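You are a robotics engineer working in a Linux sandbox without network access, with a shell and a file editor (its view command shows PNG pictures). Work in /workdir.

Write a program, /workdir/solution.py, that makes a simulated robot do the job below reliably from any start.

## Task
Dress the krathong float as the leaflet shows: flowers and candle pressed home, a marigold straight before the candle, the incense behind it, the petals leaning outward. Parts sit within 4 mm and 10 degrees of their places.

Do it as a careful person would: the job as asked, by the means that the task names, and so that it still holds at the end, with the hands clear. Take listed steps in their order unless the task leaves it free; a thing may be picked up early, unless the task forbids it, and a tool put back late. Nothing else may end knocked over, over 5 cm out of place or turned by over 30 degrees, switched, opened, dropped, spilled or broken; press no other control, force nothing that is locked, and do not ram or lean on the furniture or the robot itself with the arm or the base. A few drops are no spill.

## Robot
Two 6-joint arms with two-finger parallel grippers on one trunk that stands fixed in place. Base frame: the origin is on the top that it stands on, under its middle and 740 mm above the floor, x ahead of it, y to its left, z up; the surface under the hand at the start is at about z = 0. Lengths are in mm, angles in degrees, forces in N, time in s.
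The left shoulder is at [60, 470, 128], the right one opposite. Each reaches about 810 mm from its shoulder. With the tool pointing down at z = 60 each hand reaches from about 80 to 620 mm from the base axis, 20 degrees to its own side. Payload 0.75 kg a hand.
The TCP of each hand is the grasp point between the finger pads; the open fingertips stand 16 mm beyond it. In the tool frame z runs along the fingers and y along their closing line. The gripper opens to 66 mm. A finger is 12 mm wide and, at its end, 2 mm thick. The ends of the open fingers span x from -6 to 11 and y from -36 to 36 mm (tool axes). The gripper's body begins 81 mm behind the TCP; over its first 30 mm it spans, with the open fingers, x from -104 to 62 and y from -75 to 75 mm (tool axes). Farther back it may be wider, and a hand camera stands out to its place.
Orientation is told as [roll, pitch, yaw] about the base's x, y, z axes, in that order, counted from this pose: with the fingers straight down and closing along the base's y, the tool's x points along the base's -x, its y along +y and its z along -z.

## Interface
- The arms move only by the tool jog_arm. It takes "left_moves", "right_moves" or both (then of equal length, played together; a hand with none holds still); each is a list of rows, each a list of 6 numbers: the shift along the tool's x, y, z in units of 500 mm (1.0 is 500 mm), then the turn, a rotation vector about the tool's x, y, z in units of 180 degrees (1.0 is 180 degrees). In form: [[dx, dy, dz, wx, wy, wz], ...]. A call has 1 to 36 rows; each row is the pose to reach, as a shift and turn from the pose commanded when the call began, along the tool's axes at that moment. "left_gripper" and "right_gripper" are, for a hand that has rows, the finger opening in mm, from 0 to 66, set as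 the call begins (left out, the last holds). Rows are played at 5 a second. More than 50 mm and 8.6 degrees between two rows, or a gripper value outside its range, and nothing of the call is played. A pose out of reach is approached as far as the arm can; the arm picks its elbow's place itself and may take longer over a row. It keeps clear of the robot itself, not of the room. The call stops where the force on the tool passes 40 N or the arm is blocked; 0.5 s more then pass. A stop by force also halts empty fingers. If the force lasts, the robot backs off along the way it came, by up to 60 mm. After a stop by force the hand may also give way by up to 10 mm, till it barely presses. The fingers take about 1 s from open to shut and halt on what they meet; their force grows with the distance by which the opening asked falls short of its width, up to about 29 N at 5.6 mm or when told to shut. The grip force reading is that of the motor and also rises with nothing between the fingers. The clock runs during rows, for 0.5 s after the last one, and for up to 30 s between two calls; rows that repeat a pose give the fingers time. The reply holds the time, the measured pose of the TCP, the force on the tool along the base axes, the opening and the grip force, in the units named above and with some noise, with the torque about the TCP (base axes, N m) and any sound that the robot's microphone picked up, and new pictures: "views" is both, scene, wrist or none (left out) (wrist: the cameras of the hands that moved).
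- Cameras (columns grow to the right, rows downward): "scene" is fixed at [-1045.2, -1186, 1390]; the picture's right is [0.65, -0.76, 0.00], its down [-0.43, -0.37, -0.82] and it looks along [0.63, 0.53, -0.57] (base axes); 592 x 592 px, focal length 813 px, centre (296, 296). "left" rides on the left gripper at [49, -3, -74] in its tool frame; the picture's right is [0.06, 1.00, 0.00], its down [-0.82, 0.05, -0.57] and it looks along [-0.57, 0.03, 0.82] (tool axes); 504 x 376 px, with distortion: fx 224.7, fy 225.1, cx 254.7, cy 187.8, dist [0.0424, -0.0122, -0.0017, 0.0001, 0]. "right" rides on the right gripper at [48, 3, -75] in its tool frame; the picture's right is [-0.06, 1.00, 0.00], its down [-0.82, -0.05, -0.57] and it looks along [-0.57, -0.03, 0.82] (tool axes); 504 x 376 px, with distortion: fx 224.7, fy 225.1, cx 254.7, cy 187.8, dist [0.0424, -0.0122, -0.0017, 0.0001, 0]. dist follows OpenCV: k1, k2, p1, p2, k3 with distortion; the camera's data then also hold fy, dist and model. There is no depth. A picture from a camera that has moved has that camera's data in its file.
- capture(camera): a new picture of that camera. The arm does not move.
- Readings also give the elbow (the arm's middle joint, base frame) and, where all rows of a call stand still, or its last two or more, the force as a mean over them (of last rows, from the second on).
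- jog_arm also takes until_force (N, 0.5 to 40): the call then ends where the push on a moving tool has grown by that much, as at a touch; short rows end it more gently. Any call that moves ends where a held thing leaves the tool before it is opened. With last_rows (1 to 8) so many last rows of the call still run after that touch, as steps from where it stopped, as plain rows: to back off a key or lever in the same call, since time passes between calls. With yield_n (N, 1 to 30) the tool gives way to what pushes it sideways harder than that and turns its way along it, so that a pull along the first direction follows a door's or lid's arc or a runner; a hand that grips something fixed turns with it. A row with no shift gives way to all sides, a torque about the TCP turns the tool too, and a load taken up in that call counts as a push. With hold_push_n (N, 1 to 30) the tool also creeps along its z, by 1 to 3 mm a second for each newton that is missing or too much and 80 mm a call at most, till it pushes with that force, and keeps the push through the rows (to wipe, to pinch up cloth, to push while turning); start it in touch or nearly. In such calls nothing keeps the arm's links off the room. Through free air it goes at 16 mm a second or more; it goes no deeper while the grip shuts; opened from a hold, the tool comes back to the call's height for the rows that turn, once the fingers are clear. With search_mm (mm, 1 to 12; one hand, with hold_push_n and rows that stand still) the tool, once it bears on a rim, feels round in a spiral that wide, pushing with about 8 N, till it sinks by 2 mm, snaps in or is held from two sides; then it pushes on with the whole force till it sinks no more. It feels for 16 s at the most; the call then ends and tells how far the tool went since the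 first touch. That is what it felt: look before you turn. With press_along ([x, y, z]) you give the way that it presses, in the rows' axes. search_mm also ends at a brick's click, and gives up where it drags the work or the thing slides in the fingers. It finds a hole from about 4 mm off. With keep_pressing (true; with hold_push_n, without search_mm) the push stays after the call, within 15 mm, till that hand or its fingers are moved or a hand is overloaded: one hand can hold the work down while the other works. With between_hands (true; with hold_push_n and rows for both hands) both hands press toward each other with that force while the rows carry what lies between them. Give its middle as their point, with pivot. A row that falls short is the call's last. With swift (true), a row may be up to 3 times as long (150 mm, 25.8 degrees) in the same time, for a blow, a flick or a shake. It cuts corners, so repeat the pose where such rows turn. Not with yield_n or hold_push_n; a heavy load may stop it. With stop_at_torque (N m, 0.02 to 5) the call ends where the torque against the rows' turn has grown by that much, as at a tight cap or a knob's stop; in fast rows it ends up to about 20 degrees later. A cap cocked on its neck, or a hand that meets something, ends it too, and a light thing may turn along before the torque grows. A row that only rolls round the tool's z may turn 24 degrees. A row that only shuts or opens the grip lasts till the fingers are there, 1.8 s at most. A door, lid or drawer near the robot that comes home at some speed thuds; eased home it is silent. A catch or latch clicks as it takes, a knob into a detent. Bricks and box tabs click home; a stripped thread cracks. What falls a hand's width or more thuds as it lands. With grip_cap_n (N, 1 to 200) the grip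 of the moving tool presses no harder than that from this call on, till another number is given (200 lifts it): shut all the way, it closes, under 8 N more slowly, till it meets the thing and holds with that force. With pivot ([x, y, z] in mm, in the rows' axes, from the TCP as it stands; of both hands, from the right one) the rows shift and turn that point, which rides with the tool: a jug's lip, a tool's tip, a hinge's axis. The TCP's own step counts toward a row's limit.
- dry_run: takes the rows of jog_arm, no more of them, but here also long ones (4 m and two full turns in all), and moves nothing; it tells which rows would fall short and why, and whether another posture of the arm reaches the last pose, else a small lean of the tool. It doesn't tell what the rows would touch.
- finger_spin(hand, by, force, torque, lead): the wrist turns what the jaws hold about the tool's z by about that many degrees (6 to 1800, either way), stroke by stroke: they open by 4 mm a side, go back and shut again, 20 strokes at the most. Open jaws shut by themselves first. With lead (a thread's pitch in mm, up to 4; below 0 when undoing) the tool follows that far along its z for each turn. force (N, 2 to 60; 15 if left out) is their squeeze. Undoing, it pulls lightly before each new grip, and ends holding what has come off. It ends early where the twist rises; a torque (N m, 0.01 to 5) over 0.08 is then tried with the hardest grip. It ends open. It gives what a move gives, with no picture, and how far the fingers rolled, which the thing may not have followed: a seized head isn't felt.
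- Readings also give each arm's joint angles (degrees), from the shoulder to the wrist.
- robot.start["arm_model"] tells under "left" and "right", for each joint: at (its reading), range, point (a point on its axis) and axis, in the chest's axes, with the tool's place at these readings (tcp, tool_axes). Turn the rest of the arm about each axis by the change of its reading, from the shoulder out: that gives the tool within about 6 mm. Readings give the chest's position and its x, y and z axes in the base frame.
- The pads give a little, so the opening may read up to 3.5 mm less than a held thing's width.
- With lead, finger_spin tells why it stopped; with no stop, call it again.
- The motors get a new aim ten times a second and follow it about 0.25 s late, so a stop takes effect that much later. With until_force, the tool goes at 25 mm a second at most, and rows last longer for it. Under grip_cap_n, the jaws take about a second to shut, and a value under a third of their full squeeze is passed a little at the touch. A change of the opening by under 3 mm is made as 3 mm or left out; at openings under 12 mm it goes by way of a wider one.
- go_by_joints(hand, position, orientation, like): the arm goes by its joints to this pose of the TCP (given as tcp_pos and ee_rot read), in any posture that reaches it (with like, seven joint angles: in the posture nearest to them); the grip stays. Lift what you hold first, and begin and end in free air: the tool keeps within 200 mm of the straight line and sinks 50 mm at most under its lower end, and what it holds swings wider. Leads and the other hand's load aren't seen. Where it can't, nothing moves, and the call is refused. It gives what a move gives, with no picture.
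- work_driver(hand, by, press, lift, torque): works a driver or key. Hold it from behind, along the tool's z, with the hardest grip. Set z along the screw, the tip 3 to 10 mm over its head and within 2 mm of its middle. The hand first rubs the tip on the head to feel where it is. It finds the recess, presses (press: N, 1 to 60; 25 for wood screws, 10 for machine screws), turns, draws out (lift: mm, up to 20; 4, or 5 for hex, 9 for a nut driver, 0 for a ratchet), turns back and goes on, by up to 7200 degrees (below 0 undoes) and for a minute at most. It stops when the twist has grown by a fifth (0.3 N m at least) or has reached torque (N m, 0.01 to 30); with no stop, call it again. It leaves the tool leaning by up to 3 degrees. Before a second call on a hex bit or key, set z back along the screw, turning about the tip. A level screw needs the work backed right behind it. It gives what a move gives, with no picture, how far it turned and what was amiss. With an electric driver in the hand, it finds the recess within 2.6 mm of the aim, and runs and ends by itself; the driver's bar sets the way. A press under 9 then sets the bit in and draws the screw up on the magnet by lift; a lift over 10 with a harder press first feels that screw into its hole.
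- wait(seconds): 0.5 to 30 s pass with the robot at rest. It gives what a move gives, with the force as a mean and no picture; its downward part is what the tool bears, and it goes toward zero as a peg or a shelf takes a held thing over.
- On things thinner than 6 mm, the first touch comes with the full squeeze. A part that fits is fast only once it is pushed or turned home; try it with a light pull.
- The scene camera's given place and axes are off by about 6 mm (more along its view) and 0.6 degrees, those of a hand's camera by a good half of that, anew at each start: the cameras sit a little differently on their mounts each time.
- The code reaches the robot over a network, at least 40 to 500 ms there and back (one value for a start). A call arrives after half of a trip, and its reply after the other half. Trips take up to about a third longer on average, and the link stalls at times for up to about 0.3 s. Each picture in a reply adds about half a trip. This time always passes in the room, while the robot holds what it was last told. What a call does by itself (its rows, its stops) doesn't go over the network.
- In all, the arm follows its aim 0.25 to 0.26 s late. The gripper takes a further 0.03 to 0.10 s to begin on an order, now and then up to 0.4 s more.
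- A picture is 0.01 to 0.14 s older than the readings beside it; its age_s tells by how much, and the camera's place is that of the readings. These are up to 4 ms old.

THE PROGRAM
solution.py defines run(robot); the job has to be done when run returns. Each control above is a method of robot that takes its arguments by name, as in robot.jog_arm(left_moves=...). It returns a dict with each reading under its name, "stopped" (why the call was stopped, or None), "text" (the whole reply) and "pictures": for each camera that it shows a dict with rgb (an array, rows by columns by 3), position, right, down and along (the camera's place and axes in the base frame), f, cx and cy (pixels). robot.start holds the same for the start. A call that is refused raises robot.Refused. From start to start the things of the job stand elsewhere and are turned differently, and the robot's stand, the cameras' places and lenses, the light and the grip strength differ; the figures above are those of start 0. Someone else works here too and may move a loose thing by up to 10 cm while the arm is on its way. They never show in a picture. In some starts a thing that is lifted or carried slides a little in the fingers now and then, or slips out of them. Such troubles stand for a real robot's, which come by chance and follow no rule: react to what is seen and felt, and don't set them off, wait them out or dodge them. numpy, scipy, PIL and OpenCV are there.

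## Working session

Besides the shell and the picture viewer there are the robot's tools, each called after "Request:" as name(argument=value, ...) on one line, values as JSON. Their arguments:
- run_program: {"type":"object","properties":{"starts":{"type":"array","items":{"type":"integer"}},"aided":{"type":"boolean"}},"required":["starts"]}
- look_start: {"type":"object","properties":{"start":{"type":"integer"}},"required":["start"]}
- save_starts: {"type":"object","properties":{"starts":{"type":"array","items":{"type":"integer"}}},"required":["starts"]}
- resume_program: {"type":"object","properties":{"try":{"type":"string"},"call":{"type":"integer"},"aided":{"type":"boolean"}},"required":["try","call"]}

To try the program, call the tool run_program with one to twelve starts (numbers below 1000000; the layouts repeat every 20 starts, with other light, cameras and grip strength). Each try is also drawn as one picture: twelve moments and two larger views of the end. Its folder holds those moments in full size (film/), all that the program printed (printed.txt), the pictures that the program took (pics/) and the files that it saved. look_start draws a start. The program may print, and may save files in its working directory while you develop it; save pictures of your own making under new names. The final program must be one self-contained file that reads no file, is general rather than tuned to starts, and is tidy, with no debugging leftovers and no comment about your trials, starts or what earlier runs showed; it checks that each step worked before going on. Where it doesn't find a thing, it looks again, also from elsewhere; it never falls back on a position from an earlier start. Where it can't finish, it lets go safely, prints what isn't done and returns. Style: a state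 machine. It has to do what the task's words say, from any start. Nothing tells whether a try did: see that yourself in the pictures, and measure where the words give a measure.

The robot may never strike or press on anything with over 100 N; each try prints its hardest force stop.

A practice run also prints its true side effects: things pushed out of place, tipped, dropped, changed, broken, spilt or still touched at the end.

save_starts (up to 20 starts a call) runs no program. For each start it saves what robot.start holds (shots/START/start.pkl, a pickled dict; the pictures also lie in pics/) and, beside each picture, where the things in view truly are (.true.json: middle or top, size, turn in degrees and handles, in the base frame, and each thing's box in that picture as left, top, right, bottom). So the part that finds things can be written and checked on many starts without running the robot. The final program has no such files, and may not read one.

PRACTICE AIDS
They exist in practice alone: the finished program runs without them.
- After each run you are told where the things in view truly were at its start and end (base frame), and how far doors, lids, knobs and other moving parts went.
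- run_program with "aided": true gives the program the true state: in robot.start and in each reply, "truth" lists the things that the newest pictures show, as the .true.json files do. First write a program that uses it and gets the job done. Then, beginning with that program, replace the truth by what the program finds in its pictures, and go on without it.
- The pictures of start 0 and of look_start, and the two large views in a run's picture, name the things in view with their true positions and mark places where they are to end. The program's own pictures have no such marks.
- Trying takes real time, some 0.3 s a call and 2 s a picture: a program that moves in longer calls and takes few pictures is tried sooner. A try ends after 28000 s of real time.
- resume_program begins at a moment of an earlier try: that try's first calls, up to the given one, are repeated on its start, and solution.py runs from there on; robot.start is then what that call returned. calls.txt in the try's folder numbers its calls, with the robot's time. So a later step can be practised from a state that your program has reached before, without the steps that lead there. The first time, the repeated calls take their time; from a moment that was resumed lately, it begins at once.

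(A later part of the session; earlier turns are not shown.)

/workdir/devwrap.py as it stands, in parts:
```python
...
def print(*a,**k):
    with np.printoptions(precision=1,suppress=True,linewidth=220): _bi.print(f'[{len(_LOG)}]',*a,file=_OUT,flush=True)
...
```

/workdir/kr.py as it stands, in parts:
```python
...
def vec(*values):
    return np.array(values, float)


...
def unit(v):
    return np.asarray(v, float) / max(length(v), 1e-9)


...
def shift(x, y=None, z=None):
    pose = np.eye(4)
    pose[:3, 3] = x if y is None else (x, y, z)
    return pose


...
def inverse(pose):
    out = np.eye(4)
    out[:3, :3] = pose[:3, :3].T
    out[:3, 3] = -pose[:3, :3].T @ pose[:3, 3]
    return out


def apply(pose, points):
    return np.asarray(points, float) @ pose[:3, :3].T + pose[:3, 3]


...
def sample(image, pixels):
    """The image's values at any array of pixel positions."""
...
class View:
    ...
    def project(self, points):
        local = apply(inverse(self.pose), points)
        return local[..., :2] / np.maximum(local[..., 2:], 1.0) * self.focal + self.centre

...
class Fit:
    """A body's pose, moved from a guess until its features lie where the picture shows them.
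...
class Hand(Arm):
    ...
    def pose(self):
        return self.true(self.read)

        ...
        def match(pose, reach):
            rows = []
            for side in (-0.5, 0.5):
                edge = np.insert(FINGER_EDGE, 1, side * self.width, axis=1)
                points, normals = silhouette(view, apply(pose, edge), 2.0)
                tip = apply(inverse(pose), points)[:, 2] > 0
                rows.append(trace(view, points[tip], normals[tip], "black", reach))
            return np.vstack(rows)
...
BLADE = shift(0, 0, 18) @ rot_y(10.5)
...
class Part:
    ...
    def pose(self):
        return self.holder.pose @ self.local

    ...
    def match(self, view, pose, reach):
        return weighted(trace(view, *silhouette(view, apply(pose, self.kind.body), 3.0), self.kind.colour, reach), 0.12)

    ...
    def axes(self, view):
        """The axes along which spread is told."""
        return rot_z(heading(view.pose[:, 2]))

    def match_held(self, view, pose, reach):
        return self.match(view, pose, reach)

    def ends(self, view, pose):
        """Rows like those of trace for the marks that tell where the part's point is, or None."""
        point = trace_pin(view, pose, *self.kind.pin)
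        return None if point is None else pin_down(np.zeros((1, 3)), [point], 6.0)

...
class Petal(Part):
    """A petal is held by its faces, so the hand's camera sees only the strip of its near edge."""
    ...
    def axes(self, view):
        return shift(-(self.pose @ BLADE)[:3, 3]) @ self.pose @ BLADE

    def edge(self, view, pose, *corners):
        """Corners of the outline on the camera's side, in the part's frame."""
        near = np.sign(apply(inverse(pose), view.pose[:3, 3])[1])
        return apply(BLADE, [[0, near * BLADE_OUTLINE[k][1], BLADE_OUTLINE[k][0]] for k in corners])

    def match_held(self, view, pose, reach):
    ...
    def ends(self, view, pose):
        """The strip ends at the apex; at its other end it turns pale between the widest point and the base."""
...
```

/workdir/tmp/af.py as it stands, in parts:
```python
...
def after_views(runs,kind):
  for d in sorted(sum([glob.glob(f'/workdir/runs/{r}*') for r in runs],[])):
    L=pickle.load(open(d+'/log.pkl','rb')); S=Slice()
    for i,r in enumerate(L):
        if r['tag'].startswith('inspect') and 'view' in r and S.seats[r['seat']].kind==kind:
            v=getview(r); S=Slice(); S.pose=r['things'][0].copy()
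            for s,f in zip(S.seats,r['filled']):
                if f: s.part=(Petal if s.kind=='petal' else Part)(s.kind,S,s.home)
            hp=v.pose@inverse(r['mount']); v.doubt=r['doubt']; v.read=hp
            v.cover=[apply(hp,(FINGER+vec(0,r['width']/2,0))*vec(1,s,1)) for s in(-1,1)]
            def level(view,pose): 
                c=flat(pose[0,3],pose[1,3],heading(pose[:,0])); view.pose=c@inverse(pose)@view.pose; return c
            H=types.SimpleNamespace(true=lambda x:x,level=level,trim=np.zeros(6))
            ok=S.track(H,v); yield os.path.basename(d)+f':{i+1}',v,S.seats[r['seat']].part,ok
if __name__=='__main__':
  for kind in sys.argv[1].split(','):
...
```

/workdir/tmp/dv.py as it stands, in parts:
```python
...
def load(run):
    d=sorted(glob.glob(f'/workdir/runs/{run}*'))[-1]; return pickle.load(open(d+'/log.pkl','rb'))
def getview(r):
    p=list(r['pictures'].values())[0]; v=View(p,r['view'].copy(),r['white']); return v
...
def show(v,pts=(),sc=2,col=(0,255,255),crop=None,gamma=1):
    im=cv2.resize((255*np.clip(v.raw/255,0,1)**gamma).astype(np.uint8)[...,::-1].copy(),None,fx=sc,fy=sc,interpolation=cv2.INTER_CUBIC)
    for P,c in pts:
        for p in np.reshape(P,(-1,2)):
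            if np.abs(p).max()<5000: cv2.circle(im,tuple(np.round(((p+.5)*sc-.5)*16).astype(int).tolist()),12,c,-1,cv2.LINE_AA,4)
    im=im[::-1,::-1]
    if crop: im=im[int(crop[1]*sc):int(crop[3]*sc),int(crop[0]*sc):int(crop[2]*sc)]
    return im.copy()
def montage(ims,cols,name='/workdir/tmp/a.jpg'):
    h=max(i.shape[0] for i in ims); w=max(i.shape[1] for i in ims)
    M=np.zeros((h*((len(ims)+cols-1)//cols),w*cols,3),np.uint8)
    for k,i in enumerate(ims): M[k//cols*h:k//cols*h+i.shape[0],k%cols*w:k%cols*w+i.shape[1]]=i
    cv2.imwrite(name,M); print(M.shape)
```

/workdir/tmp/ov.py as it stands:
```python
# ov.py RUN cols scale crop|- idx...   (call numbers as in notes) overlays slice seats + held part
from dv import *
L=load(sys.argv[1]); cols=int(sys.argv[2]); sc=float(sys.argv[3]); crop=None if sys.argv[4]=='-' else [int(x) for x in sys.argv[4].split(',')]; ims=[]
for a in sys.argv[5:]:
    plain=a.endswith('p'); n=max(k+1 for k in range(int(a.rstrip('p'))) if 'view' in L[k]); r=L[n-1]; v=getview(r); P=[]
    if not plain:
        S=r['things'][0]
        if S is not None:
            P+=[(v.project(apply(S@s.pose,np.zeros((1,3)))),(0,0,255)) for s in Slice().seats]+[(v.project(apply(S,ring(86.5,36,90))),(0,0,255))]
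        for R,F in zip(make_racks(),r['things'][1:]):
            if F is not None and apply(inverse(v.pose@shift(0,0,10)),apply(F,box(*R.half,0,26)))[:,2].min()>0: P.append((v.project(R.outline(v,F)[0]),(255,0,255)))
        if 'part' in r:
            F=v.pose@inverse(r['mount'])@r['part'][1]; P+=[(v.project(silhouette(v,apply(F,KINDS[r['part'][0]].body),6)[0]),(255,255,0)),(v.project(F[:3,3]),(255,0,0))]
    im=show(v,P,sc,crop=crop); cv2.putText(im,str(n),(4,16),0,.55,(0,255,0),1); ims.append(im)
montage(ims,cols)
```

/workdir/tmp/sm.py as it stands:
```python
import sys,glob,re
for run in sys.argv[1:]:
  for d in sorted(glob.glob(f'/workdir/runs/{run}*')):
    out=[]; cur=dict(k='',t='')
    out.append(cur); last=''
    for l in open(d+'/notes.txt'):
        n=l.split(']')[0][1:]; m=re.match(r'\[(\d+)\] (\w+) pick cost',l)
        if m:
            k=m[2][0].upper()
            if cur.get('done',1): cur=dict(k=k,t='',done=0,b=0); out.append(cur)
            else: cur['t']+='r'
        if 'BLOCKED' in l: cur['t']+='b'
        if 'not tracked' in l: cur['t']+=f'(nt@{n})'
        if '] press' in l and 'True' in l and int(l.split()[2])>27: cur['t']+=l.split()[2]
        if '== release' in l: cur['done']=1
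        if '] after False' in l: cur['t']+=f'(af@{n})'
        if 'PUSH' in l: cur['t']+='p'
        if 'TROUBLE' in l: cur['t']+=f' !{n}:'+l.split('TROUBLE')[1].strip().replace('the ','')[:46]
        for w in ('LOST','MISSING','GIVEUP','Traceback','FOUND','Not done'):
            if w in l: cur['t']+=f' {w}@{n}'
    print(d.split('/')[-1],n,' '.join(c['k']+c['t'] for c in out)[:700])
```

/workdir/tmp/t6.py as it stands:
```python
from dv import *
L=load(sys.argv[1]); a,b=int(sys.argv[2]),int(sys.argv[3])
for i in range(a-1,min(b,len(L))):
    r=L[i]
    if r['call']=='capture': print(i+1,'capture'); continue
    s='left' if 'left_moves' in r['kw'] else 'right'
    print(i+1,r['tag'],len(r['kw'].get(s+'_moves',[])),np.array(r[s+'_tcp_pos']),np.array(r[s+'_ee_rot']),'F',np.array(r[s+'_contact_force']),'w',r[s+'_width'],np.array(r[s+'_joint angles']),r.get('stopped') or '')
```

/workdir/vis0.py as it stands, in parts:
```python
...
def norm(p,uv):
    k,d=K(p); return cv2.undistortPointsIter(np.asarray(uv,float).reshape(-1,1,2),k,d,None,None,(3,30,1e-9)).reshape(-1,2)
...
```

```bash
cd /workdir/tmp && python sm.py 034; grep -v "agree\|slice \[\|creep\|rack \[" ../runs/034_start19/notes.txt | awk '/FOUND/{f=1} f' | cut -c1-150 | head -60
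```

```text
034_start0 589  M M M M A A A A C I I Ibb FOUND@369 Pb P P P P P P
034_start10 540  M M M M A A A A Cb I I I P P P P P P P Pb
034_start14 647  M M M Mbb A A A A C I I Ib P P P P P P P P !534:left arm stopped: out of reachrbbbbbbbbb
034_start15 656  M M31 M M A A A A C I I I P Pbbbbbbbbb P P P P P P !598:left arm stopped: out of reachr !605:left arm stopped: out of reachr !612:left arm stopped: out of reachr !620:left arm stopped: out of reachr !627:left arm stopped: out of reachr !634:left arm stopped: out of reachr !641:left arm stopped: out of reachr !649:left arm stopped: out of reachr !656:left arm stopped: out of reach GIVEUP@656
034_start19 685  M M M Mb A A Ab Ab C I Ib I FOUND@396 !407:left arm stopped: stopped in row 3 (left hand) LOST@410 FOUND@420 !430:left arm stopped: stopped in row 2 (left hand) P(nt@455)r(nt@459)r !466:left arm stopped: stopped in row 6 (left hand)r P P P P P P FOUND@631 !641:left arm stopped: stopped in row 1 (left hand) !659:no seat for petal can be reached !662:no seat for petal can be reached !665:no seat for petal can be reached !668:no seat for petal can be reached !671:no seat for petal can be reached !674:no seat for petal can be reached !677:no seat for petal can be reached !680:no seat for petal can be reached GIVEUP@680 Not done@685
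034_start9 548  M M M M Ab A A A C Ib Ib I P P P P P P P P
[396] FOUND [408. 412.] -160.0 28.6 7
[398] locate [71, 61] 77 0 [ 5.1 -0.3  2.5] [ 0.3 -0.2  4.  -4.  -0.1  0.2]
[400] locate [75, 75] 76 10 [1.6 1.6 1.9] [ 0.5 -0.5  1.5  0.2 -0.9  0. ]
[400] == take_up
[400] edge grip 0.0 [ -8.3  11.1 113.1  -0.   55.8 147.8]
[403] locate [104, 90] 94 10 [ 3.8 -0.3 -2.4] [-0.  -0.5  7.3 -0.   1.5  0.1]
[405] down [-0.1 -0.5 -0.4 -0.1  0.8 -0. ] [-6.6  1.3  4.7]
[406] edge width 47.2 [ 0.8 -1.2 -0.5 -0.2  0.7 -0. ]
[407] TROUBLE the left arm stopped: stopped in row 3 (left hand): the held thing left the tool; the commanded pose is now the measured one
[407] == recover
[409] == offer
[410] locate [21, 23] 122 24 [-1.4  2.7  0.1] [ 1.6 -2.5 -4.1  2.6 -0.5 -9.4]
[410] LOST [449.  431.9  89.8]
[410] == choose
[410] == search
[420] FOUND [411. 409.] -150.0 28.6 7
[422] locate [71, 60] 76 0 [ 3.3  2.2 -0.1] [ 0.3  1.5  4.7  6.1 -0.1 -0.3]
[424] locate [70, 70] 75 11 [0.6 2.7 1.9] [ 0.7 -0.6  0.6  0.5 -0.9  0.2]
[424] == take_up
[424] edge grip 0.01 [ -8.5  11.4 112.7  -0.   55.9 148.1]
[427] locate [101, 87] 92 11 [ 2.3 -1.  -1.2] [ 0.9  0.1  6.7  0.1  0.3 -0.1]
[429] down [1.2 0.  0.1 0.  0.8 0. ] [-3.3  0.6  2.3]
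[430] TROUBLE the left arm stopped: stopped in row 2 (left hand): the held thing left the tool; the commanded pose is now the measured one
[430] == recover
[434] == choose
[434] == search
[444] == choose
[444] == draw_slice
[444] station [230. 110.   0.] cost 0.34
[453] == choose
[453] == pick
[453] petal pick cost 0.0 [444.5 345.7   8. ] [-24.1   8.7 111.9  12.8  50.9  35.4] 61.18
[455] rack not tracked
[457] == pick
[457] petal pick cost 0.0 [445.3 345.3   8. ] [-24.1   8.8 111.7  12.8  51.   35.2] 61.18
[459] rack not tracked
[461] == pick
[461] petal pick cost 0.0 [445.7 344.7   8. ] [-24.2   8.9 111.6  12.8  51.   35.3] 61.18
[463] moved [-2.1 -1.5  0.   0.   0.  -0.2] shown 1.0
[466] TROUBLE the left arm stopped: stopped in row 6 (left hand): the held thing left the tool; the commanded pose is now the measured one
[466] == recover
[470] == choose
[470] == pick
[470] petal pick cost 0.0 [354.9 403.4   8. ] [ -20.1   -9.4  134.2   12.8   46.1 -141.4] 61.18
[473] moved [-0.9  0.8  0.  -0.  -0.  -0.2] shown 0.95
[476] width 5.0 [ 0.4  0.3 -0.9  0.7  1.1 -0. ]
[476] == draw_out
[477] == carry
[477] place cost 0.0 seat 13 [-60.1  35.3  63.4  -3.1  91.3  78.6]
[480] in hand [-0.1 -1.2  0.5 -0.4  0.1  0.1] 23 31 [-0.2  0.1  0.3]
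[480] off [ 2.1  2.8 18.5] turn [ 1.8 -0.1  0.5]
[480] == align
[482] in hand [-0.1 -1.2  0.5 -0.4  0.1  0.1] 31 31 [-0.2  0.1  0.3]
[482] off [ 0.9 -0.3 15.3] turn [-0.2  0.1  0.1]
[485] in hand [-0.1 -1.2  0.6 -0.4  0.1  0.1] 31 31 [-0.2  0.1  0.2]
[485] off [ 0.3 -1.7  7.4] turn [-0.   0.6  0.1]
[485] == enter
[486] probe [-0.5 -0.  -4. ] [-2.5  3.4  1.4]
[486] entered [-0.5 -0.  -4. ] [-2.5  3.4  1.4]
[486] == sink
```

```bash
cd /workdir/tmp && python t6.py 034_start19 403 409; python t6.py 034_start19 428 433; python t6.py 034_start19 463 467;  python t6.py 034_start19 639 643; python - <<'E'
from dv import *
L=load('034_start19')
for i in (406,407,430,466,641): print(i,L[i-1]['kw'].keys(),L[i-1]['text'][:260].replace('\n',' | '))
for i in (403,410,427,433,436,463,468):
    for k in range(i-1,i+3):
        if L[k].get('truth') and L[k]['call']=='capture':
            print(k+1,[(np.round(t['centre']).tolist(),round(t['yaw']),round(t.get('tilt',0))) for t in L[k]['truth'] if 'petal' in t['name'] and t['centre'][0]>380]); break
E
python ov.py 034_start19 3 1 - 403 410p 427 455p 463 640
```

```text
403 capture
404 go<take_up 6 [421.  400.7  53.7] [   4.4   -1.5 -149.8] F [0.8 0.3 1.4] w 65.9 [   8.6    9.6    0.   112.9    5.2   56.  -144.1] 
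405 creep<take_up 6 [422.2 399.3  43.2] [   4.    -2.1 -149.3] F [-6.6  1.3  4.7] w 65.9 [   8.7   11.3    0.   112.8    5.3   55.1 -143.6] 
406 grip<take_up 2 [423.1 398.6  43.1] [   4.1   -2.1 -149.3] F [-3.8  0.7  4.9] w 47.2 [   8.7   11.4    0.   112.7    5.4   55.  -143.6] 
407 go<take_up 8 [424.6 399.   59.1] [   4.1   -1.9 -149.6] F [-0.9  0.1 -1.5] w 45.0 [   8.7    9.9    0.   111.2    5.1   57.8 -143.6] stopped in row 3 (left hand): the held thing left the tool; the commanded pose is now the measured one
408 bear<relax<recover 2 [424.5 400.7  59. ] [   3.7   -1.5 -149.7] F [-2.6  1.  -1.7] w 45.0 [   8.7    9.9    0.   111.2    4.5   57.8 -143.4] 
409 go<recover 5 [425.5 402.7 105.1] [   3.5   -1.  -149.8] F [ 0.6  0.5 -4.1] w 45.0 [   8.7    5.8    0.   106.9    3.7   65.8 -142.7] 
428 go<take_up 6 [423.1 397.5  53.4] [   4.2   -1.5 -150. ] F [1.2 0.3 2.2] w 65.9 [   9.    10.1    0.   112.2    5.    56.3 -143.7] 
429 creep<take_up 6 [424.4 397.   43.5] [   3.8   -2.  -149.9] F [-3.3  0.6  2.3] w 65.9 [   9.1   11.7    0.   112.2    5.1   55.3 -143.7] 
430 grip<take_up 2 [424.4 396.2  43.4] [   4.    -2.1 -149.8] F [ 0.3 -0.2 -0.3] w 44.6 [   9.1   11.7    0.   112.1    5.3   55.4 -143.7] stopped in row 2 (left hand): the held thing left the tool; the commanded pose is now the measured one
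431 bear<relax<recover 2 [425.  396.9  43.6] [   3.9   -1.9 -149.8] F [ 0.8 -0.1 -0.5] w 44.6 [   9.1   11.7    0.   112.1    5.2   55.2 -143.7] 
432 go<recover 5 [426.3 397.6  90.5] [   4.    -1.6 -150.6] F [-0.8  1.1 -3.9] w 44.6 [   9.     7.3    0.   108.     4.6   63.4 -143.6] 
433 travel<look_at<find 22 [235.9  91.2 210.1] [ -5.  -10.4 -58.5] F [-2.2  6.1 -3.1] w 44.6 [63.1  4.1  0.  89.2  4.3 76.   3.4] 
463 capture
464 go<pick 2 [423.8 321.  104. ] [ 11.   -4.7 -60.8] F [1.1 0.2 3.7] w 41.8 [ 25.4   4.7   0.  109.5  -7.6  55.9 -31.2] 
465 go<pick 3 [429.5 325.5  78.3] [ 11.2  -4.9 -60.2] F [-1.1  0.7  3.7] w 39.6 [ 24.5   7.3   0.  111.5  -8.1  51.  -30.7] 
466 creep<pick 6 [431.4 323.2  67.6] [ 10.7  -4.7 -60.4] F [-0.1  0.1 -0.4] w 29.2 [ 24.6   9.    0.  111.5  -7.8  49.8 -30.9] stopped in row 6 (left hand): the held thing left the tool; the commanded pose is now the measured one
467 bear<relax<recover 2 [432.5 322.8  67.6] [ 10.9  -4.9 -60.5] F [ 1.9 -0.7 -0.1] w 29.2 [ 24.6   9.    0.  111.5  -7.9  49.5 -30.9] 
639 creep<take_up 7 [420.8 389.6  43.9] [ 0.7  3.9 90.2] F [-1.9  0.7  1.2] w 65.9 [ 10.4  11.8   0.  111.9   4.9  56.4  97.8] 
640 grip<take_up 2 [420.8 389.6  43.8] [ 0.7  3.9 90.2] F [-1.6  0.4  2.8] w 45.0 [ 10.4  11.8   0.  111.9   4.9  56.4  97.8] 
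641 go<take_up 9 [420.3 389.2  47.7] [ 0.6  4.  90.2] F [ 2.8 -0.2  0.5] w 45.0 [ 10.5  11.2   0.  111.9   4.9  56.8  97.9] stopped in row 1 (left hand): the held thing left the tool; the commanded pose is now the measured one
642 bear<relax<recover 2 [419.4 389.2  47.3] [ 0.6  4.  90.2] F [ 4.9 -0.9 -0.2] w 45.0 [ 10.5  11.2   0.  111.9   4.9  56.8  97.9] 
643 go<recover 5 [417.8 388.8  91.4] [ 0.6  4.3 89.9] F [-0.4  0.5 -3.9] w 45.0 [ 10.4   6.8   0.  108.5   4.8  64.6  98.2] 
406 dict_keys(['grip_cap_n', 'left_moves', 'left_gripper']) clock: 571.2 | left_tcp_pos: [423.1, 398.6, 43.1] | left_ee_rot: [4.1, -2.1, -149.3] | left_contact_force: [-3.8, 0.7, 4.9] | left_mean force: [-4.25, 0.7, 4.38] | left_ft_torque: [0.03, 0.0, 0.0] | left_width: 47.2 | left_finger_force: 4.6 | left_joint angles: [8.7, 11.4, 0.
407 dict_keys(['left_moves']) clock: 572.8 | left_tcp_pos: [424.6, 399.0, 59.1] | left_ee_rot: [4.1, -1.9, -149.6] | left_contact_force: [-0.9, 0.1, -1.5] | left_ft_torque: [-0.05, -0.05, -0.02] | left_width: 45.0 | left_finger_force: 0.1 | left_joint angles: [8.7, 9.9, 0.0, 111.2, 5.1, 57.8, -143.6] | le
430 dict_keys(['grip_cap_n', 'left_moves', 'left_gripper']) clock: 619.4 | left_tcp_pos: [424.4, 396.2, 43.4] | left_ee_rot: [4.0, -2.1, -149.8] | left_contact_force: [0.3, -0.2, -0.3] | left_mean force: [-2.78, -0.02, 1.93] | left_ft_torque: [0.03, 0.04, 0.0] | left_width: 44.6 | left_finger_force: 2.6 | left_joint angles: [9.1, 11.7
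466 dict_keys(['left_moves']) clock: 684.2 | left_tcp_pos: [431.4, 323.2, 67.6] | left_ee_rot: [10.7, -4.7, -60.4] | left_contact_force: [-0.1, 0.1, -0.4] | left_ft_torque: [0.04, -0.09, 0.0] | left_width: 29.2 | left_finger_force: 0.0 | left_joint angles: [24.6, 9.0, 0.0, 111.5, -7.8, 49.8, -30.9] | left
641 dict_keys(['left_moves']) clock: 969.1 | left_tcp_pos: [420.3, 389.2, 47.7] | left_ee_rot: [0.6, 4.0, 90.2] | left_contact_force: [2.8, -0.2, 0.5] | left_ft_torque: [0.06, 0.05, 0.03] | left_width: 45.0 | left_finger_force: 1.7 | left_joint angles: [10.5, 11.2, 0.0, 111.9, 4.9, 56.8, 97.9] | left_elbo
403 [([384.0, 305.0, 50.0], -69, 3), ([411.0, 397.0, 28.0], -68, 79), ([438.0, 326.0, 50.0], -69, 3)]
410 [([384.0, 305.0, 50.0], -69, 3), ([413.0, 395.0, 28.0], -68, 79), ([438.0, 326.0, 50.0], -69, 3)]
427 [([384.0, 305.0, 50.0], -69, 3), ([413.0, 395.0, 28.0], -68, 79), ([438.0, 326.0, 50.0], -69, 3)]
434 [([383.0, 305.0, 50.0], -69, 4), ([437.0, 326.0, 50.0], -69, 4)]
436 [([383.0, 305.0, 50.0], -69, 4), ([437.0, 326.0, 50.0], -69, 4)]
463 [([383.0, 305.0, 50.0], -69, 4), ([431.0, 310.0, 115.0], 20, 60), ([437.0, 326.0, 50.0], -69, 4)]
470 [([384.0, 305.0, 50.0], -69, 4), ([429.0, 350.0, 61.0], 1, 28), ([438.0, 325.0, 50.0], -69, 4)]
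(752, 1512, 3)
```

View /workdir/tmp/a.jpg

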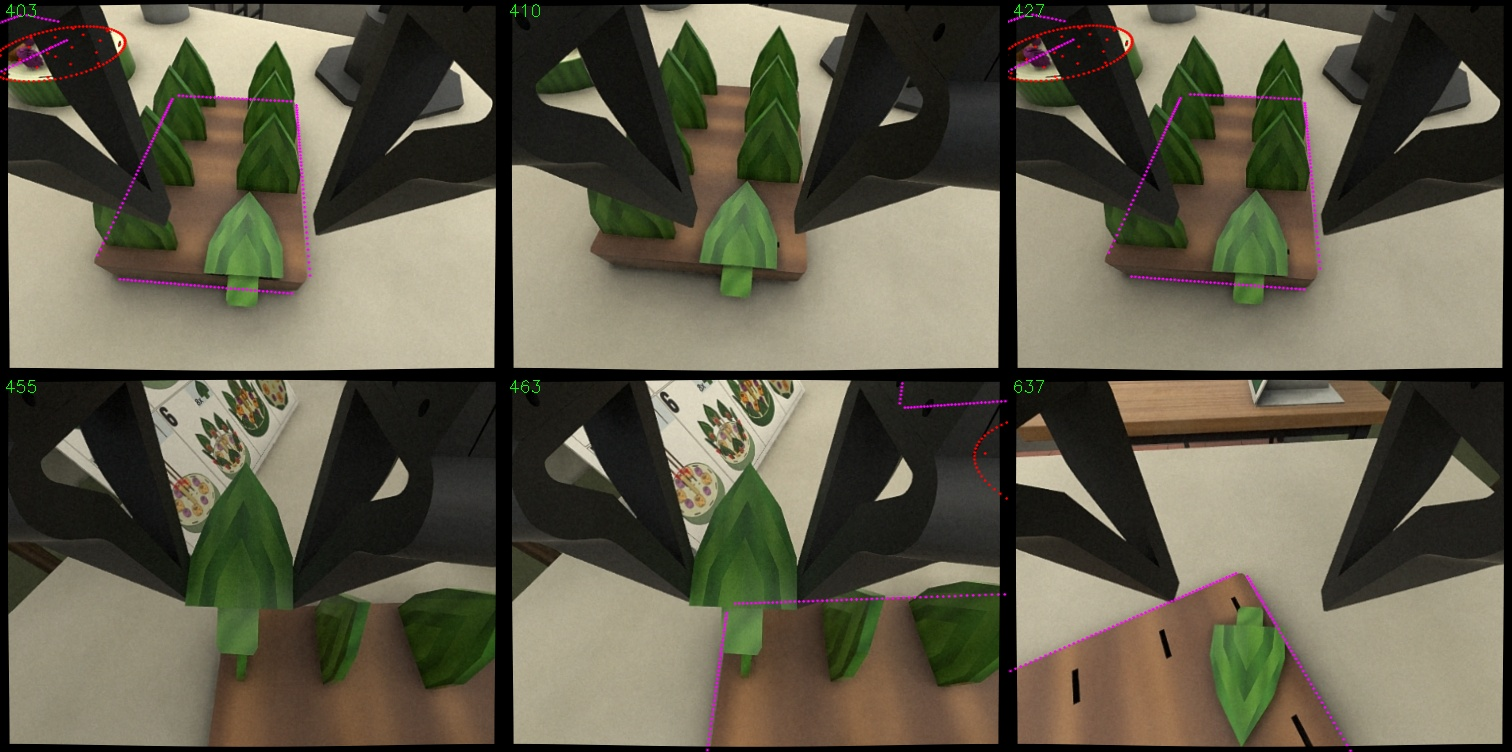

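```bash
cd /workdir/tmp && grep -v "agree\|slice \[\|rack \[\|==" ../runs/034_start10/notes.txt | tail -34 | cut -c1-150; python t6.py 034_start10 519 540 | cut -c1-150
```

```text
[507] sunk -17.58 [-0.6  0.9  9.4] 4.9
[511] beyond 0.2
[511] after True 0.61
[511] petal pick cost 0.68 [506.5 253.4   8. ] [-28.2  21.7  92.2   5.6  53.5  67.7] 61.18
[513] moved [-0.3 -1.7  0.   0.  -0.   0.2] shown 0.97
[515] creep [ 1.4  0.9 -0.8] left over [-0.2  0.6 -0.4]
[516] width 4.9 [ 0.2  0.4 -2.9  1.   0.5 -0.8]
[517] place cost 0.02 seat 12 [-75.6 -26.7 142.8   2.2  53.5  82.9]
[519] in hand [-0.   0.8 -3.   3.7  0.  -0. ] 30 31 [-0.9  0.5  2.1]
[519] off [ 1.3 -1.6 30.7] turn [-1.4  2.  -0.1]
[521] in hand [-0.1  1.4 -1.2  0.4 -0.  -0.1] 31 31 [-0.4  0.2  0.5]
[521] off [ 2.1  0.6 18.5] turn [ 0.9 -2.6  0.6]
[522] creep [ 2.4 -0.5 -0.8] left over [ 0.1 -1.  -0.4]
[523] creep [ 1.3  0.  -0.7] left over [0.6 1.  0.7]
[524] in hand [-0.1  0.7 -2.9  4.   0.1 -0.1] 30 31 [-0.9  0.4  2.5]
[524] off [-3.  -2.8  2.1] turn [ 1.9  1.4 -0.2]
[525] creep [1.5 0.9 0. ] left over [-0.1  0.3  0.1]
[525] probe [ 0.1 -0.3 -3.6] [-0.6  2.  -0.8]
[525] entered [ 0.1 -0.3 -3.6] [-0.6  2.  -0.8]
[526] sunk -4.2 [-1.6  5.4 19.4] 5.4
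[526] BLOCKED
[530] in hand [ 0.3 -0.7 -2.9  2.  -0.3  0.3] 28 31 [-0.4  0.3  4.8]
[530] off [-2.7  0.1 13.8] turn [-0.4  2.1 -0.3]
[531] creep [ 1.4  0.7 -0.5] left over [ 1.1 -1.8  3.4]
[532] in hand [ 0.3 -1.8 -4.6  5.6 -0.3  0.3] 30 31 [-0.1  0.4  8.6]
[532] off [-3.8  0.5  4. ] turn [ 0.   5.3 -1.2]
[533] creep [ 2.1  1.  -1. ] left over [-1.5 -0.2  0.7]
[533] probe [ 1.5  0.2 -4.2] [-0.1  1.9 -0.6]
[533] entered [ 1.5  0.2 -4.2] [-0.1  1.9 -0.6]
[534] sunk -6.33 [-1.1  5.3 21.1] 5.1
[535] sunk -16.28 [-5.4  5.1 18.7] 5.4
[536] press 7 [ -3.4  -2.9 -13.1   0.3   0.7   0.1] [-1.6 -0.3 10.7] False -17.26
[540] beyond 0.0
[540] after True 0.13
519 capture
520 go<align 3 [120.  252.5 115.9] [  11.     3.5 -160.9] F [ 1.5 -0.3  2.3] w 4.9 [ 79.  -28.5   0.  139.7  -5.9  58.6 -79.6] 
521 capture
522 creep<align 9 [118.2 250.8 106.5] [   9.3    3.8 -161.1] F [-0.6  1.8 -0.4] w 4.9 [ 79.6 -26.1   0.  139.8  -6.   57.8 -79.1] 
523 creep<align 6 [118.1 248.1 101. ] [   8.6    3.6 -161.2] F [-1.8  2.1  0.5] w 4.9 [ 79.5 -24.6   0.  139.8  -5.8  57.  -79.1] 
524 capture
525 creep<enter 6 [120.7 248.9  95.6] [   7.4    4.4 -161.8] F [-0.6  2.  -0.8] w 4.9 [ 79.3 -23.2   0.  139.7  -6.4  56.8 -79.6] 
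526 go<sink 2 [121.1 245.5  94.9] [   8.7    4.2 -161.9] F [-1.6  5.4 19.4] w 5.4 [ 79.3 -23.3   0.  140.1  -6.5  55.2 -79.6] 
527 bear<relax<back_off 2 [120.7 245.5  95.3] [   8.8    4.1 -161.8] F [-0.9 -1.7 -0.7] w 4.9 [ 79.3 -23.4   0.  140.1  -6.3  55.3 -79.6] 
528 go<back_off 6 [121.  246.3 129. ] [   9.8    4.  -161.9] F [-0.5 -0.3 -3.5] w 4.6 [ 79.2 -27.3   0.  136.1  -5.9  62.1 -80.8] 
529 go<align 4 [118.3 251.8 113.3] [  10.9    4.2 -160.7] F [ 2.1 -3.9  0.9] w 4.6 [ 80.2 -27.9   0.  139.9  -7.   58.2 -77.8] 
530 capture
531 creep<align 6 [119.9 251.3 104.9] [   9.3    4.9 -161.1] F [-0.9  2.3 -0.6] w 4.6 [ 80.2 -25.9   0.  140.   -7.4  57.6 -77.8] 
532 capture
533 creep<enter 8 [124.2 249.1  96.6] [   8.2    6.1 -162.1] F [-0.1  1.9 -0.6] w 4.6 [ 80.  -23.5   0.  140.   -8.6  56.5 -78.3] 
534 go<sink 2 [124.5 245.9  94.4] [   8.7    6.  -161.8] F [-1.1  5.3 21.1] w 5.1 [ 80.  -22.9   0.  140.   -8.7  55.4 -77.8] 
535 go<sink 4 [122.5 243.1  84.4] [   8.7    5.5 -161.6] F [-5.4  5.1 18.7] w 5.4 [ 80.3 -21.4   0.  141.   -8.5  52.8 -77.1] 
536 bear<press 2 [120.8 246.2  83.5] [   7.7    5.5 -162.1] F [-1.6 -0.3 10.7] w 4.6 [ 80.4 -21.3   0.  141.   -8.2  53.7 -77.7] 
537 bear<relax<release 2 [120.4 245.5  83.6] [   7.6    5.3 -161.9] F [-0.8  1.1  1.5] w 4.6 [ 80.4 -21.1   0.  140.8  -7.9  53.8 -77.6] 
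538 grip<release 2 [120.2 245.5  82.7] [   7.5    5.3 -162. ] F [-0.3  1.9  0.8] w 25.7 [ 80.4 -21.    0.  140.8  -7.9  53.7 -77.6] 
539 go<release 5 [116.2 253.  127.6] [   7.5    5.4 -162.5] F [-0.6  0.6 -3.7] w 25.7 [ 81.2 -27.1   0.  136.1  -7.2  64.5 -79. ] 
540 capture
```

```bash
cd /workdir/tmp && python - <<'E'
from dv import *
L=load('034_start10'); ims=[]
for n in (519,521,524,530,532,540):
    r=L[n-1]; v=getview(r); P=[]
    if 'part' in r:
        F=v.pose@inverse(r['mount'])@r['gripped']
        P=[(v.project(apply(F@BLADE,[[x,y*w,z] for x in(-2.5,2.5) for y in (-1,1) for z,w in ((0,26),(20,26),(44,18),(67,1))])),(255,0,0))]
    im=show(v,P,3.2,crop=(215,120,290,330),gamma=.75); cv2.putText(im,str(n),(2,14),0,.5,(0,255,255),1); ims.append(im)
    S=[t for t in r['truth'] if 'slice' in t['name']][0]
    print(n,[(np.round(t['centre'],1).tolist(),round(t['yaw']),round(t.get('tilt',0))) for t in r['truth'] if 'petal' in t['name'] and t['centre'][1]>230 and t['centre'][0]<150], np.round(S['centre'],1),S['yaw'])
montage(ims,6)
E
```

```text
519 [([127.0, 252.0, 112.0], -160, 1)] [152. 172.  18.] 87.0
521 [([124.0, 252.0, 98.0], -159, 3)] [152. 172.  18.] 87.0
524 [([122.0, 248.0, 83.0], -160, 5)] [152. 172.  18.] 87.0
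530 [([123.0, 251.0, 96.0], -159, 5)] [153. 170.  18.] 87.0
532 [([124.0, 251.0, 88.0], -159, 6)] [153. 170.  18.] 87.0
540 [([43.0, 278.0, 5.0], 1, 101)] [153. 170.  18.] 87.0
(672, 1440, 3)
```

View /workdir/tmp/a.jpg

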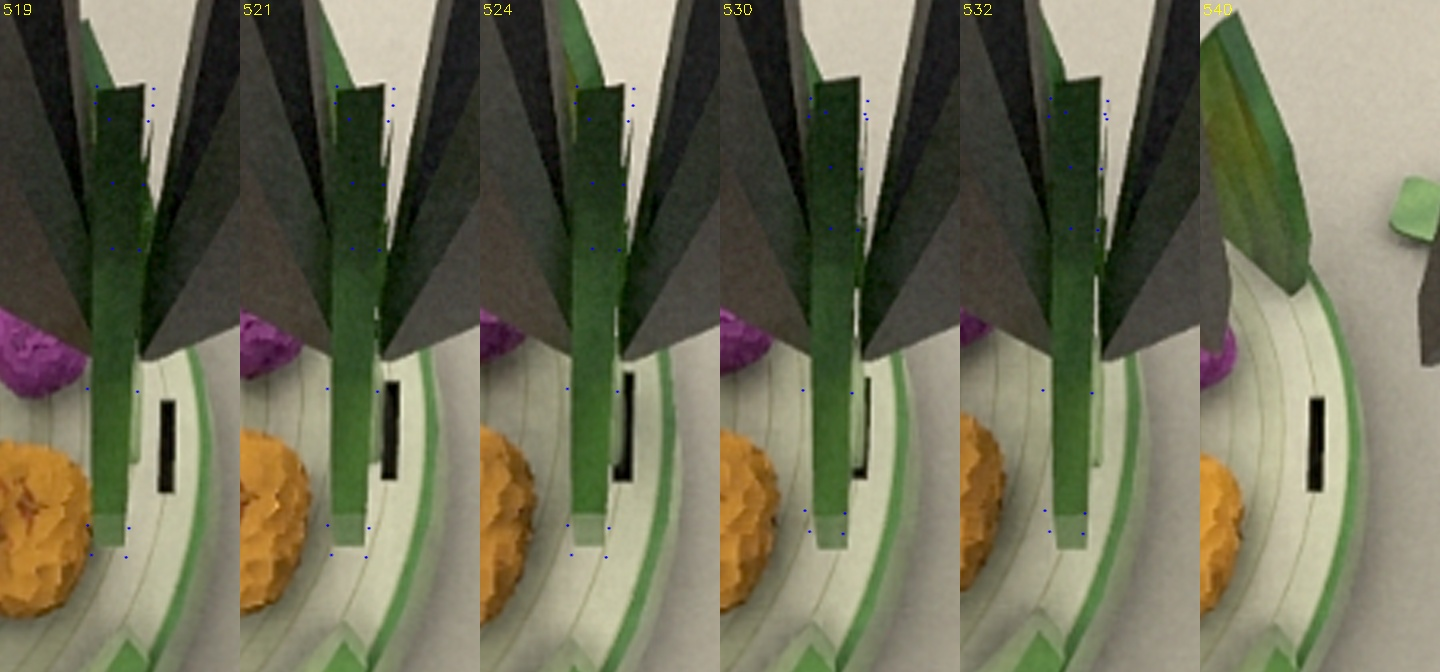

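```bash
cd /workdir/tmp && python - <<'E'
from dv import *
import types
L=load('034_start10')
for n in (519,521,524,530,532):
    r=L[n-1]; v=getview(r); H=types.SimpleNamespace(pose=v.pose@inverse(r['mount']))
    p=Petal('petal',H,r['part'][1].copy()); p.gripped=r['gripped']
    frame = shift(H.pose[:3, 3]) @ p.axes(v)
    fit = Fit(v, p.pose, lambda pose, reach: p.match_held(v, pose, reach), p.spread, (14, 6, 3), frame)
    e=p.ends(v,fit.pose); print(n,e[:,5:7].round(1).tolist(), v.project(apply(H.pose@p.gripped,e[:,:3])).round(1).tolist())
E
python - <<'E'
import glob,re,numpy as np
S={}
for d in sorted(glob.glob('/workdir/runs/02[789]*')+glob.glob('/workdir/runs/034*')):
    kind=None; T=open(d+'/notes.txt').readlines()
    for i,l in enumerate(T):
        m=re.match(r'\[(\d+)\] (\w+) pick cost',l)
        if m: kind=m[2]
        if '== sink' in l:
            rows=[]
            for k in (1,2):
                if 'sunk' in T[i+k]:
                    x=re.findall(r'-?\d+\.?\d*',T[i+k]); rows.append((float(x[1]),float(x[4])))
                else: break
            S.setdefault(kind,[]).append((d[14:]+':'+l.split(']')[0][1:],rows))
for k,v in S.items():
    a=np.array([r[0] for _,r in v]); print(k,len(a),'stage1 depth',np.percentile(a[:,0],[0,5,50,90,100]),'force',np.percentile(a[:,1],[0,50,80,90,100]))
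    print('  ',' '.join(f'{n[-11:]}{r}'.replace(' ','') for n,r in v if r[0][1]>9 and len(r)>1))
E
```

```text
519 [[254.5, 94.7], [249.8, 218.1], [254.8, 84.8]] [[254.7, 90.8], [249.4, 228.0], [254.5, 81.6]]
521 [[254.6, 94.9], [249.6, 228.3], [254.9, 84.7]] [[254.7, 90.8], [249.4, 228.0], [254.5, 81.6]]
524 [[254.7, 95.0], [250.2, 217.9], [255.1, 84.7]] [[254.7, 90.8], [249.4, 228.0], [254.5, 81.6]]
530 [[254.3, 94.1], [251.0, 213.1], [254.6, 83.8]] [[255.8, 95.4], [251.3, 224.2], [255.3, 88.9]]
532 [[254.1, 94.3], [251.3, 202.2], [254.4, 83.8]] [[255.8, 95.4], [251.3, 224.2], [255.3, 88.9]]Traceback (most recent call last):
  File "<stdin>", line 16, in <module>
IndexError: list index out of range
```

```bash
cd /workdir/tmp && cat > ih2.py <<'E'
from dv import *
import types, os
def steps2(view, pixel, along, before, beyond):
    steps = np.arange(-before - 2.5, beyond + 2.6, 0.5)
    band = pixel + steps[:, None, None] * along + np.arange(-2.5, 3)[:, None] * along[::-1] * vec(1, -1)
    colours = cv2.GaussianBlur(sample(view.rgb, band).mean(axis=1), (1, 7), 1.0)
    change = np.linalg.norm(colours[4:] - colours[:-4], axis=1)
    least = 0.1 * (np.linalg.norm(colours[2:-2], axis=1) + 0.15)
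    return [(steps[k + 2],round(float(change[k]/least[k]),1)) for k in range(3, len(change) - 3) if change[k] > least[k] and change[k - 3:k + 4].argmax() == 3]
def views(runs):
  for d in sorted(sum([glob.glob(f'/workdir/runs/{r}*') for r in runs],[])):
    L=pickle.load(open(d+'/log.pkl','rb'))
    for i,r in enumerate(L):
        if 'part' in r and r['part'][0]=='petal' and r['tag'].startswith('sight') and r.get('gripped') is not None:
            v=getview(r); H=types.SimpleNamespace(pose=v.pose@inverse(r['mount']))
            p=Petal('petal',H,r['part'][1].copy()); p.gripped=r['gripped']
            yield os.path.basename(d).replace('start','')+f':{i+1}',v,p,r
if __name__=='__main__':
  A=[]
  for name,v,p,r in views(['027','028','029','033','034']):
    frame = shift(p.holder.pose[:3, 3]) @ p.axes(v)
    pose = Fit(v, p.pose, lambda pose, reach: p.match_held(v, pose, reach), p.spread, (14, 6, 3), frame).pose
    points = p.edge(v, pose, 0, 2, 6); points[2, 1] *= -1
    base, widest, apex = v.project(apply(pose, points)); down = unit(widest - apex)
    A.append((name,steps2(v,apex,-down,28,45),steps2(v,widest,down,26,26)))
  pickle.dump(A,open('marks.pkl','wb'))
E
python ih2.py; python - <<'E'
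import pickle,numpy as np
A=pickle.load(open('/workdir/tmp/marks.pkl','rb')); print(len(A))
f=lambda c:' '.join(f'{a:g}/{b:g}' for a,b in c)
first=np.array([u[0][1] for n,u,l in A if u]); print(np.percentile(first,[0,2,5,10,50]))
for n,u,l in A:
    if not u or not l or u[0][1]<2.2 or abs(u[0][0])>8 or l[0][0]<-12: print(n,'U',f(u[:4]),'| L',f(l[:4]))
E
```

```text
526
[1.  1.1 1.3 2.2 7.5]
027_1:540 U -14/7.4 41.5/2.4 44.5/4.5 | L 3/2 12.5/3.5
027_3:458 U -1.5/2 20/1.5 23.5/1.4 27.5/1.5 | L 0/3.4
027_3:461 U -2/1.2 13.5/1.5 18/1.5 22/1.4 | L -0.5/3.5 8/2.5
027_3:506 U -1.5/1.8 17/1.7 21.5/1.2 | L -0.5/4.2 7/2.5
028_2:389 U -9.5/7.6 15.5/1.3 19.5/3.2 23/1.1 | L 3.5/2.4 13/2.2
028_2:411 U -9.5/6.2 | L 10.5/3.5
028_4:469 U 0/1.3 36/1.3 | L -1.5/3.1 6.5/1.8
029_13:424 U -10.5/11.8 | L 2/2.7 11.5/4.9
029_13:487 U -17.5/8.7 | L 5.5/3.1 14/1.7
029_13:528 U -21.5/1 -2/13.8 | L -1.5/4.3 7/1.5
029_13:530 U 16.5/10.8 | L -1.5/2.4 7/4.9 23.5/1.5
029_16:501 U 9/7.8 | L -7.5/2 2/4.4
029_16:551 U 6.5/12.2 | L -13.5/2.6 -3.5/4.6
029_18:407 U 1.5/2 15/1.3 | L -2/1.9 8/1.6
029_18:471 U -12.5/7.5 32/2.7 | L 3.5/1.8 15/3.8
029_18:537 U -5/1 | L 1.5/5.6 12.5/1.8 20/1.8
029_18:539 U  | L 0/5.5 12.5/1.1 24/1.1
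029_18:541 U 43/1 | L -0.5/6.1 22.5/1.5
033_0:83 U 15.5/5.6 25.5/1.8 36/1.1 40.5/1.3 | L -12.5/1.4 1/5.8
033_19:84 U 25.5/1.3 36.5/1.2 | L -17/1.6 -7/2.6
033_19:86 U 24/2.7 27.5/2.7 | L -17.5/1.7 -7/2.8
033_19:89 U 23.5/4.1 28/1 32.5/3.4 | L -17.5/1.6 -7.5/2.8
034_0:397 U 20.5/9.7 | L -13/2.4 -2/4.2
034_0:440 U 8.5/1.5 12/1.3 | L -3.5/2.4
034_0:442 U -2/1.8 1.5/1.7 | L -0.5/2.5 7/1.3
034_0:445 U 13.5/1.8 18/1.1 | L 0/2.3 7/1.5
034_0:451 U -5/1.9 -1/1.5 3/1.2 | L -5.5/2
034_0:454 U 1.5/1.3 12/1.4 | L -0.5/1.9 8.5/1.8
034_0:473 U 0/1.7 18/1.3 22.5/1.6 | L 0/3.4
034_0:476 U -1/1.5 27/1.4 | L -0.5/3.2 6.5/1.8
034_0:493 U 1/1.2 19/1.3 23/1.2 | L -5/2.4
034_0:495 U -2.5/1.9 8/1.2 13/1.2 | L -0.5/2.4 6.5/1.6
034_0:498 U -3/1.1 16/1.1 20/1.1 23.5/1 | L -1/2.4 6/1.9
034_10:366 U -19.5/1.1 -1/8.9 40/1.3 | L -3/3.9 8/3.3
034_10:368 U 14/12.2 | L -1.5/4.2 9.5/3.7
034_10:500 U -3.5/1.3 9/4.3 42/1.3 | L -0.5/2.5 9/2.1
034_10:519 U -13/1.1 -2.5/11.4 37.5/4 | L -4.5/2.2 5.5/2.6
034_10:524 U -13.5/1.1 -3/10.5 3.5/1.3 | L -1/4.3 9/4.1
034_10:530 U -13.5/1.1 -1/1.6 4.5/9.5 | L 1/2.3 11.5/5
034_10:532 U -14.5/1 14/12.3 | L -1.5/2.9 9/4.6
034_14:459 U -2.5/2 6/1.7 17.5/1.3 21.5/3.3 | L -0.5/2.8 9.5/2.4
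034_14:547 U 1/10.8 10.5/4.4 20/2.7 23/2 | L 
034_14:549 U -2/12.1 9.5/7.9 21/1.5 25/1.3 | L 
034_14:552 U -3.5/9.9 6.5/7.2 10/1.9 26/3.5 | L 
034_14:558 U -4/10.1 -0.5/3.9 6/3.5 13/3.1 | L 
034_14:561 U -5.5/11.1 -2/5.9 14.5/1.5 27/4.8 | L 
034_14:567 U -4/9.3 0/1.7 13.5/1 20.5/1.1 | L 
034_14:570 U -4.5/6.6 7/1.6 11.5/1.1 20/4.5 | L 
034_14:576 U -3/7.2 6.5/1.1 18/5 23.5/4.6 | L 
034_14:578 U -3.5/7.1 2.5/2 8/2.1 18.5/4 | L 
034_14:581 U -4/7.3 7.5/3.1 10/1.7 17.5/1.9 | L 
034_14:587 U -3/9.1 2/1.9 7/2.9 16.5/3.7 | L 
034_14:589 U -3/7.5 2/2.5 5.5/1.4 13/3.8 | L 
034_14:595 U -3/7.9 2.5/2.7 6/1.2 14/4.4 | L 
034_14:598 U -3.5/8.1 0.5/3.2 4/2.6 12/2.8 | L 
034_14:604 U -14/1.1 -7/1.2 0.5/3.4 8.5/4.7 | L 
034_14:606 U -0.5/2.2 2.5/1.8 10.5/3.2 15.5/4.2 | L 
034_14:609 U -11/1.1 0/2.3 7.5/1.2 11/3.3 | L 
034_14:615 U -18.5/1.2 -10/1.2 0.5/2.4 6/3.3 | L 
034_14:618 U -13.5/1.4 -11.5/1.2 0/1.8 4/2.5 | L 
034_14:624 U 0.5/1 3.5/3.9 8/5.5 13.5/3 | L 
034_14:627 U -25.5/1.1 -19/1.1 0.5/2.5 7.5/3.3 | L 
034_14:633 U -18.5/1 1/4 6/2.8 10.5/3.9 | L 
034_14:635 U -18.5/1.3 0.5/2.8 6.5/2.8 12.5/4.5 | L 
034_14:638 U 0/5.5 5/3.7 10/4.4 13.5/2.4 | L 
034_15:380 U -16.5/1.5 -13.5/1 1.5/10.5 | L -2.5/2.9 7.5/2.7
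034_15:382 U -23.5/1.1 15/10.2 | L -1.5/1.1 9/5.2
034_15:385 U -6.5/1.2 34/11.8 | L -2/1.1 8/5.8 22/1.6 26/1.4
034_15:393 U -15.5/1.4 -6/1.5 11.5/1.4 19.5/9.8 | L 1.5/1.8 11.5/4.7 22.5/1.5
034_15:396 U -11/1 24.5/1.6 32.5/9.4 | L -1.5/1.7 9/4.3 19/1.8
034_15:404 U 8.5/4.2 18.5/1.1 24/1.2 29/2.7 | L -1/1.1 2/1.1 5.5/1.1 9/2.1
034_15:407 U 10/1.7 27/8.2 | L -1/1.3 8.5/5.3 18/1.5
034_15:413 U 7/1.2 10/1.3 15.5/11.9 | L 9/5.7
034_15:415 U -19.5/1.2 -10/1.2 4.5/1.3 7/1.2 | L -8.5/3.1 1/4.4
034_15:418 U 3/1.3 22/1.9 29.5/10.7 | L 2.5/1.3 8.5/5.6 21.5/1.4
034_15:424 U -17/1 26/11.1 | L -4.5/1 -2/1.1 5.5/5.8 12.5/1.4
034_15:427 U 13/1.1 36/1.2 40.5/10.7 | L -1.5/2.1 8.5/2.7 13/1.5
034_15:434 U 25.5/11.8 | L -1/1.2 2.5/1.1 9/4.5 13/1.4
034_15:454 U -17.5/1 8/10.6 | L -1/1.7 9.5/5.5
034_15:457 U 23/11.3 | L -1.5/2 9.5/4.3 16.5/1.2 19.5/1.4
034_15:472 U -27/1.3 -2/13.3 32/1.2 | L -1/2.9 9.5/3
034_15:474 U 22/11.3 | L -1.5/2.2 9/4.9
034_15:477 U -5.5/1 -1/11.5 | L -0.5/3.2 10/4.4
034_15:496 U -12.5/11.6 36.5/6.9 41.5/1.7 | L 3.5/1.9 11.5/4.1
034_19:545 U -6/2 6/2 10/1.5 13.5/1.1 | L 1/3.8 9.5/2.4
034_19:550 U -3/2.1 7.5/1.6 10.5/1.3 16/1.1 | L -0.5/3.5 8/2.8
034_19:588 U -5.5/1.8 -0.5/1.1 13.5/1.5 18.5/1.3 | L 0.5/3.7 8/1.2
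034_19:593 U -3/1.8 18.5/1.8 23.5/1.1 | L -0.5/3.6 7/2
034_19:609 U -17/9.8 | L 4.5/3
034_9:389 U -10/6.4 9/2.3 | L 1.5/2.8 9.5/1.8
```

```bash
cd /workdir/tmp && cat > pv2.py <<'E'
from dv import *
ims=[]; Ls={}
for a in sys.argv[1:]:
    run,n=a.split(':'); run=run.replace('_','_start'); L=Ls.setdefault(run,None) or load(run); Ls[run]=L; r=L[int(n)-1]; v=getview(r); F=v.pose@inverse(r['mount'])@r['gripped']
    P=[(v.project(apply(F@BLADE,[[x,y*w,z] for x in(-3.5,3.5) for y in (-1,1) for z,w in ((0,26),(20,26),(67,1))])),(255,0,0))]
    im=show(v,P,2.8,crop=(226,110,276,325),gamma=.7); cv2.putText(im,a[-8:],(2,14),0,.5,(0,255,255),1); ims.append(im)
montage(ims,11)
E
python pv2.py 034_14:547 034_14:561 034_14:604 034_14:638 034_15:380 034_15:404 034_15:413 034_0:440 034_0:493 029_18:539 028_2:411; grep -v "agree\|slice \[\|rack \[\|==\|creep" ../runs/034_start14/notes.txt | awk -F'[][]' '$2>=528 && $2<=560' | cut -c1-130
```

```text
(601, 1540, 3)
[531] beyond 0.23
[531] after True 0.54
[531] petal pick cost 2.3 [215.6 427.2   8. ] [  6.5 -42.  158.2 -19.4  57.7 124.4] 61.39
[533] moved [-0.9 -2.2  0.   0.  -0.  -0.1] shown 1.0
[534] TROUBLE the left arm stopped: out of reach
[538] petal pick cost 2.66 [214.7 425.    8. ] [ -53.2  -34.3  157.3   30.1   64.8 -144. ] 61.58
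[540] moved [ 2.2  0.8  0.  -0.  -0.  -0.2] shown 0.52
[544] width 4.7 [ 1.4 -0.5  0.4  3.2  1.6 -1.3]
[545] place cost 0.01 seat 12 [ -84.4   -0.7  121.8   30.9   65.8 -133.8]
[547] in hand [-0.2  0.3  0.9  1.   0.2  0.2] 27 28 False
[547] off [ 0.5  0.6 26.9] turn [0.6 0.9 0.8]
[549] in hand [-0.1  0.4  0.9  1.2  0.   0.1] 26 28 False
[549] off [-1.  -1.1 16.6] turn [-0.7  1.1 -0.3]
[552] in hand [-0.   0.2  0.5  0.8 -0.1  0. ] 26 28 False
[552] off [-1.6  1.   4. ] turn [ 1.4  1.9 -0.9]
[553] probe [ 0.9 -0.8  1.1] [-1.4  3.6  7.9]
[554] probe [ 1.6 -1.4  0.9] [-1.8  4.  11.7]
[554] entered [ 1.6 -1.4  0.9] [-1.8  4.  11.7]
[554] BLOCKED
[558] in hand [-0.1  0.3  0.6  0.8  0.1  0.1] 27 28 False
[558] off [-1.4  0.1 14.4] turn [0.2 0.9 0.8]
```

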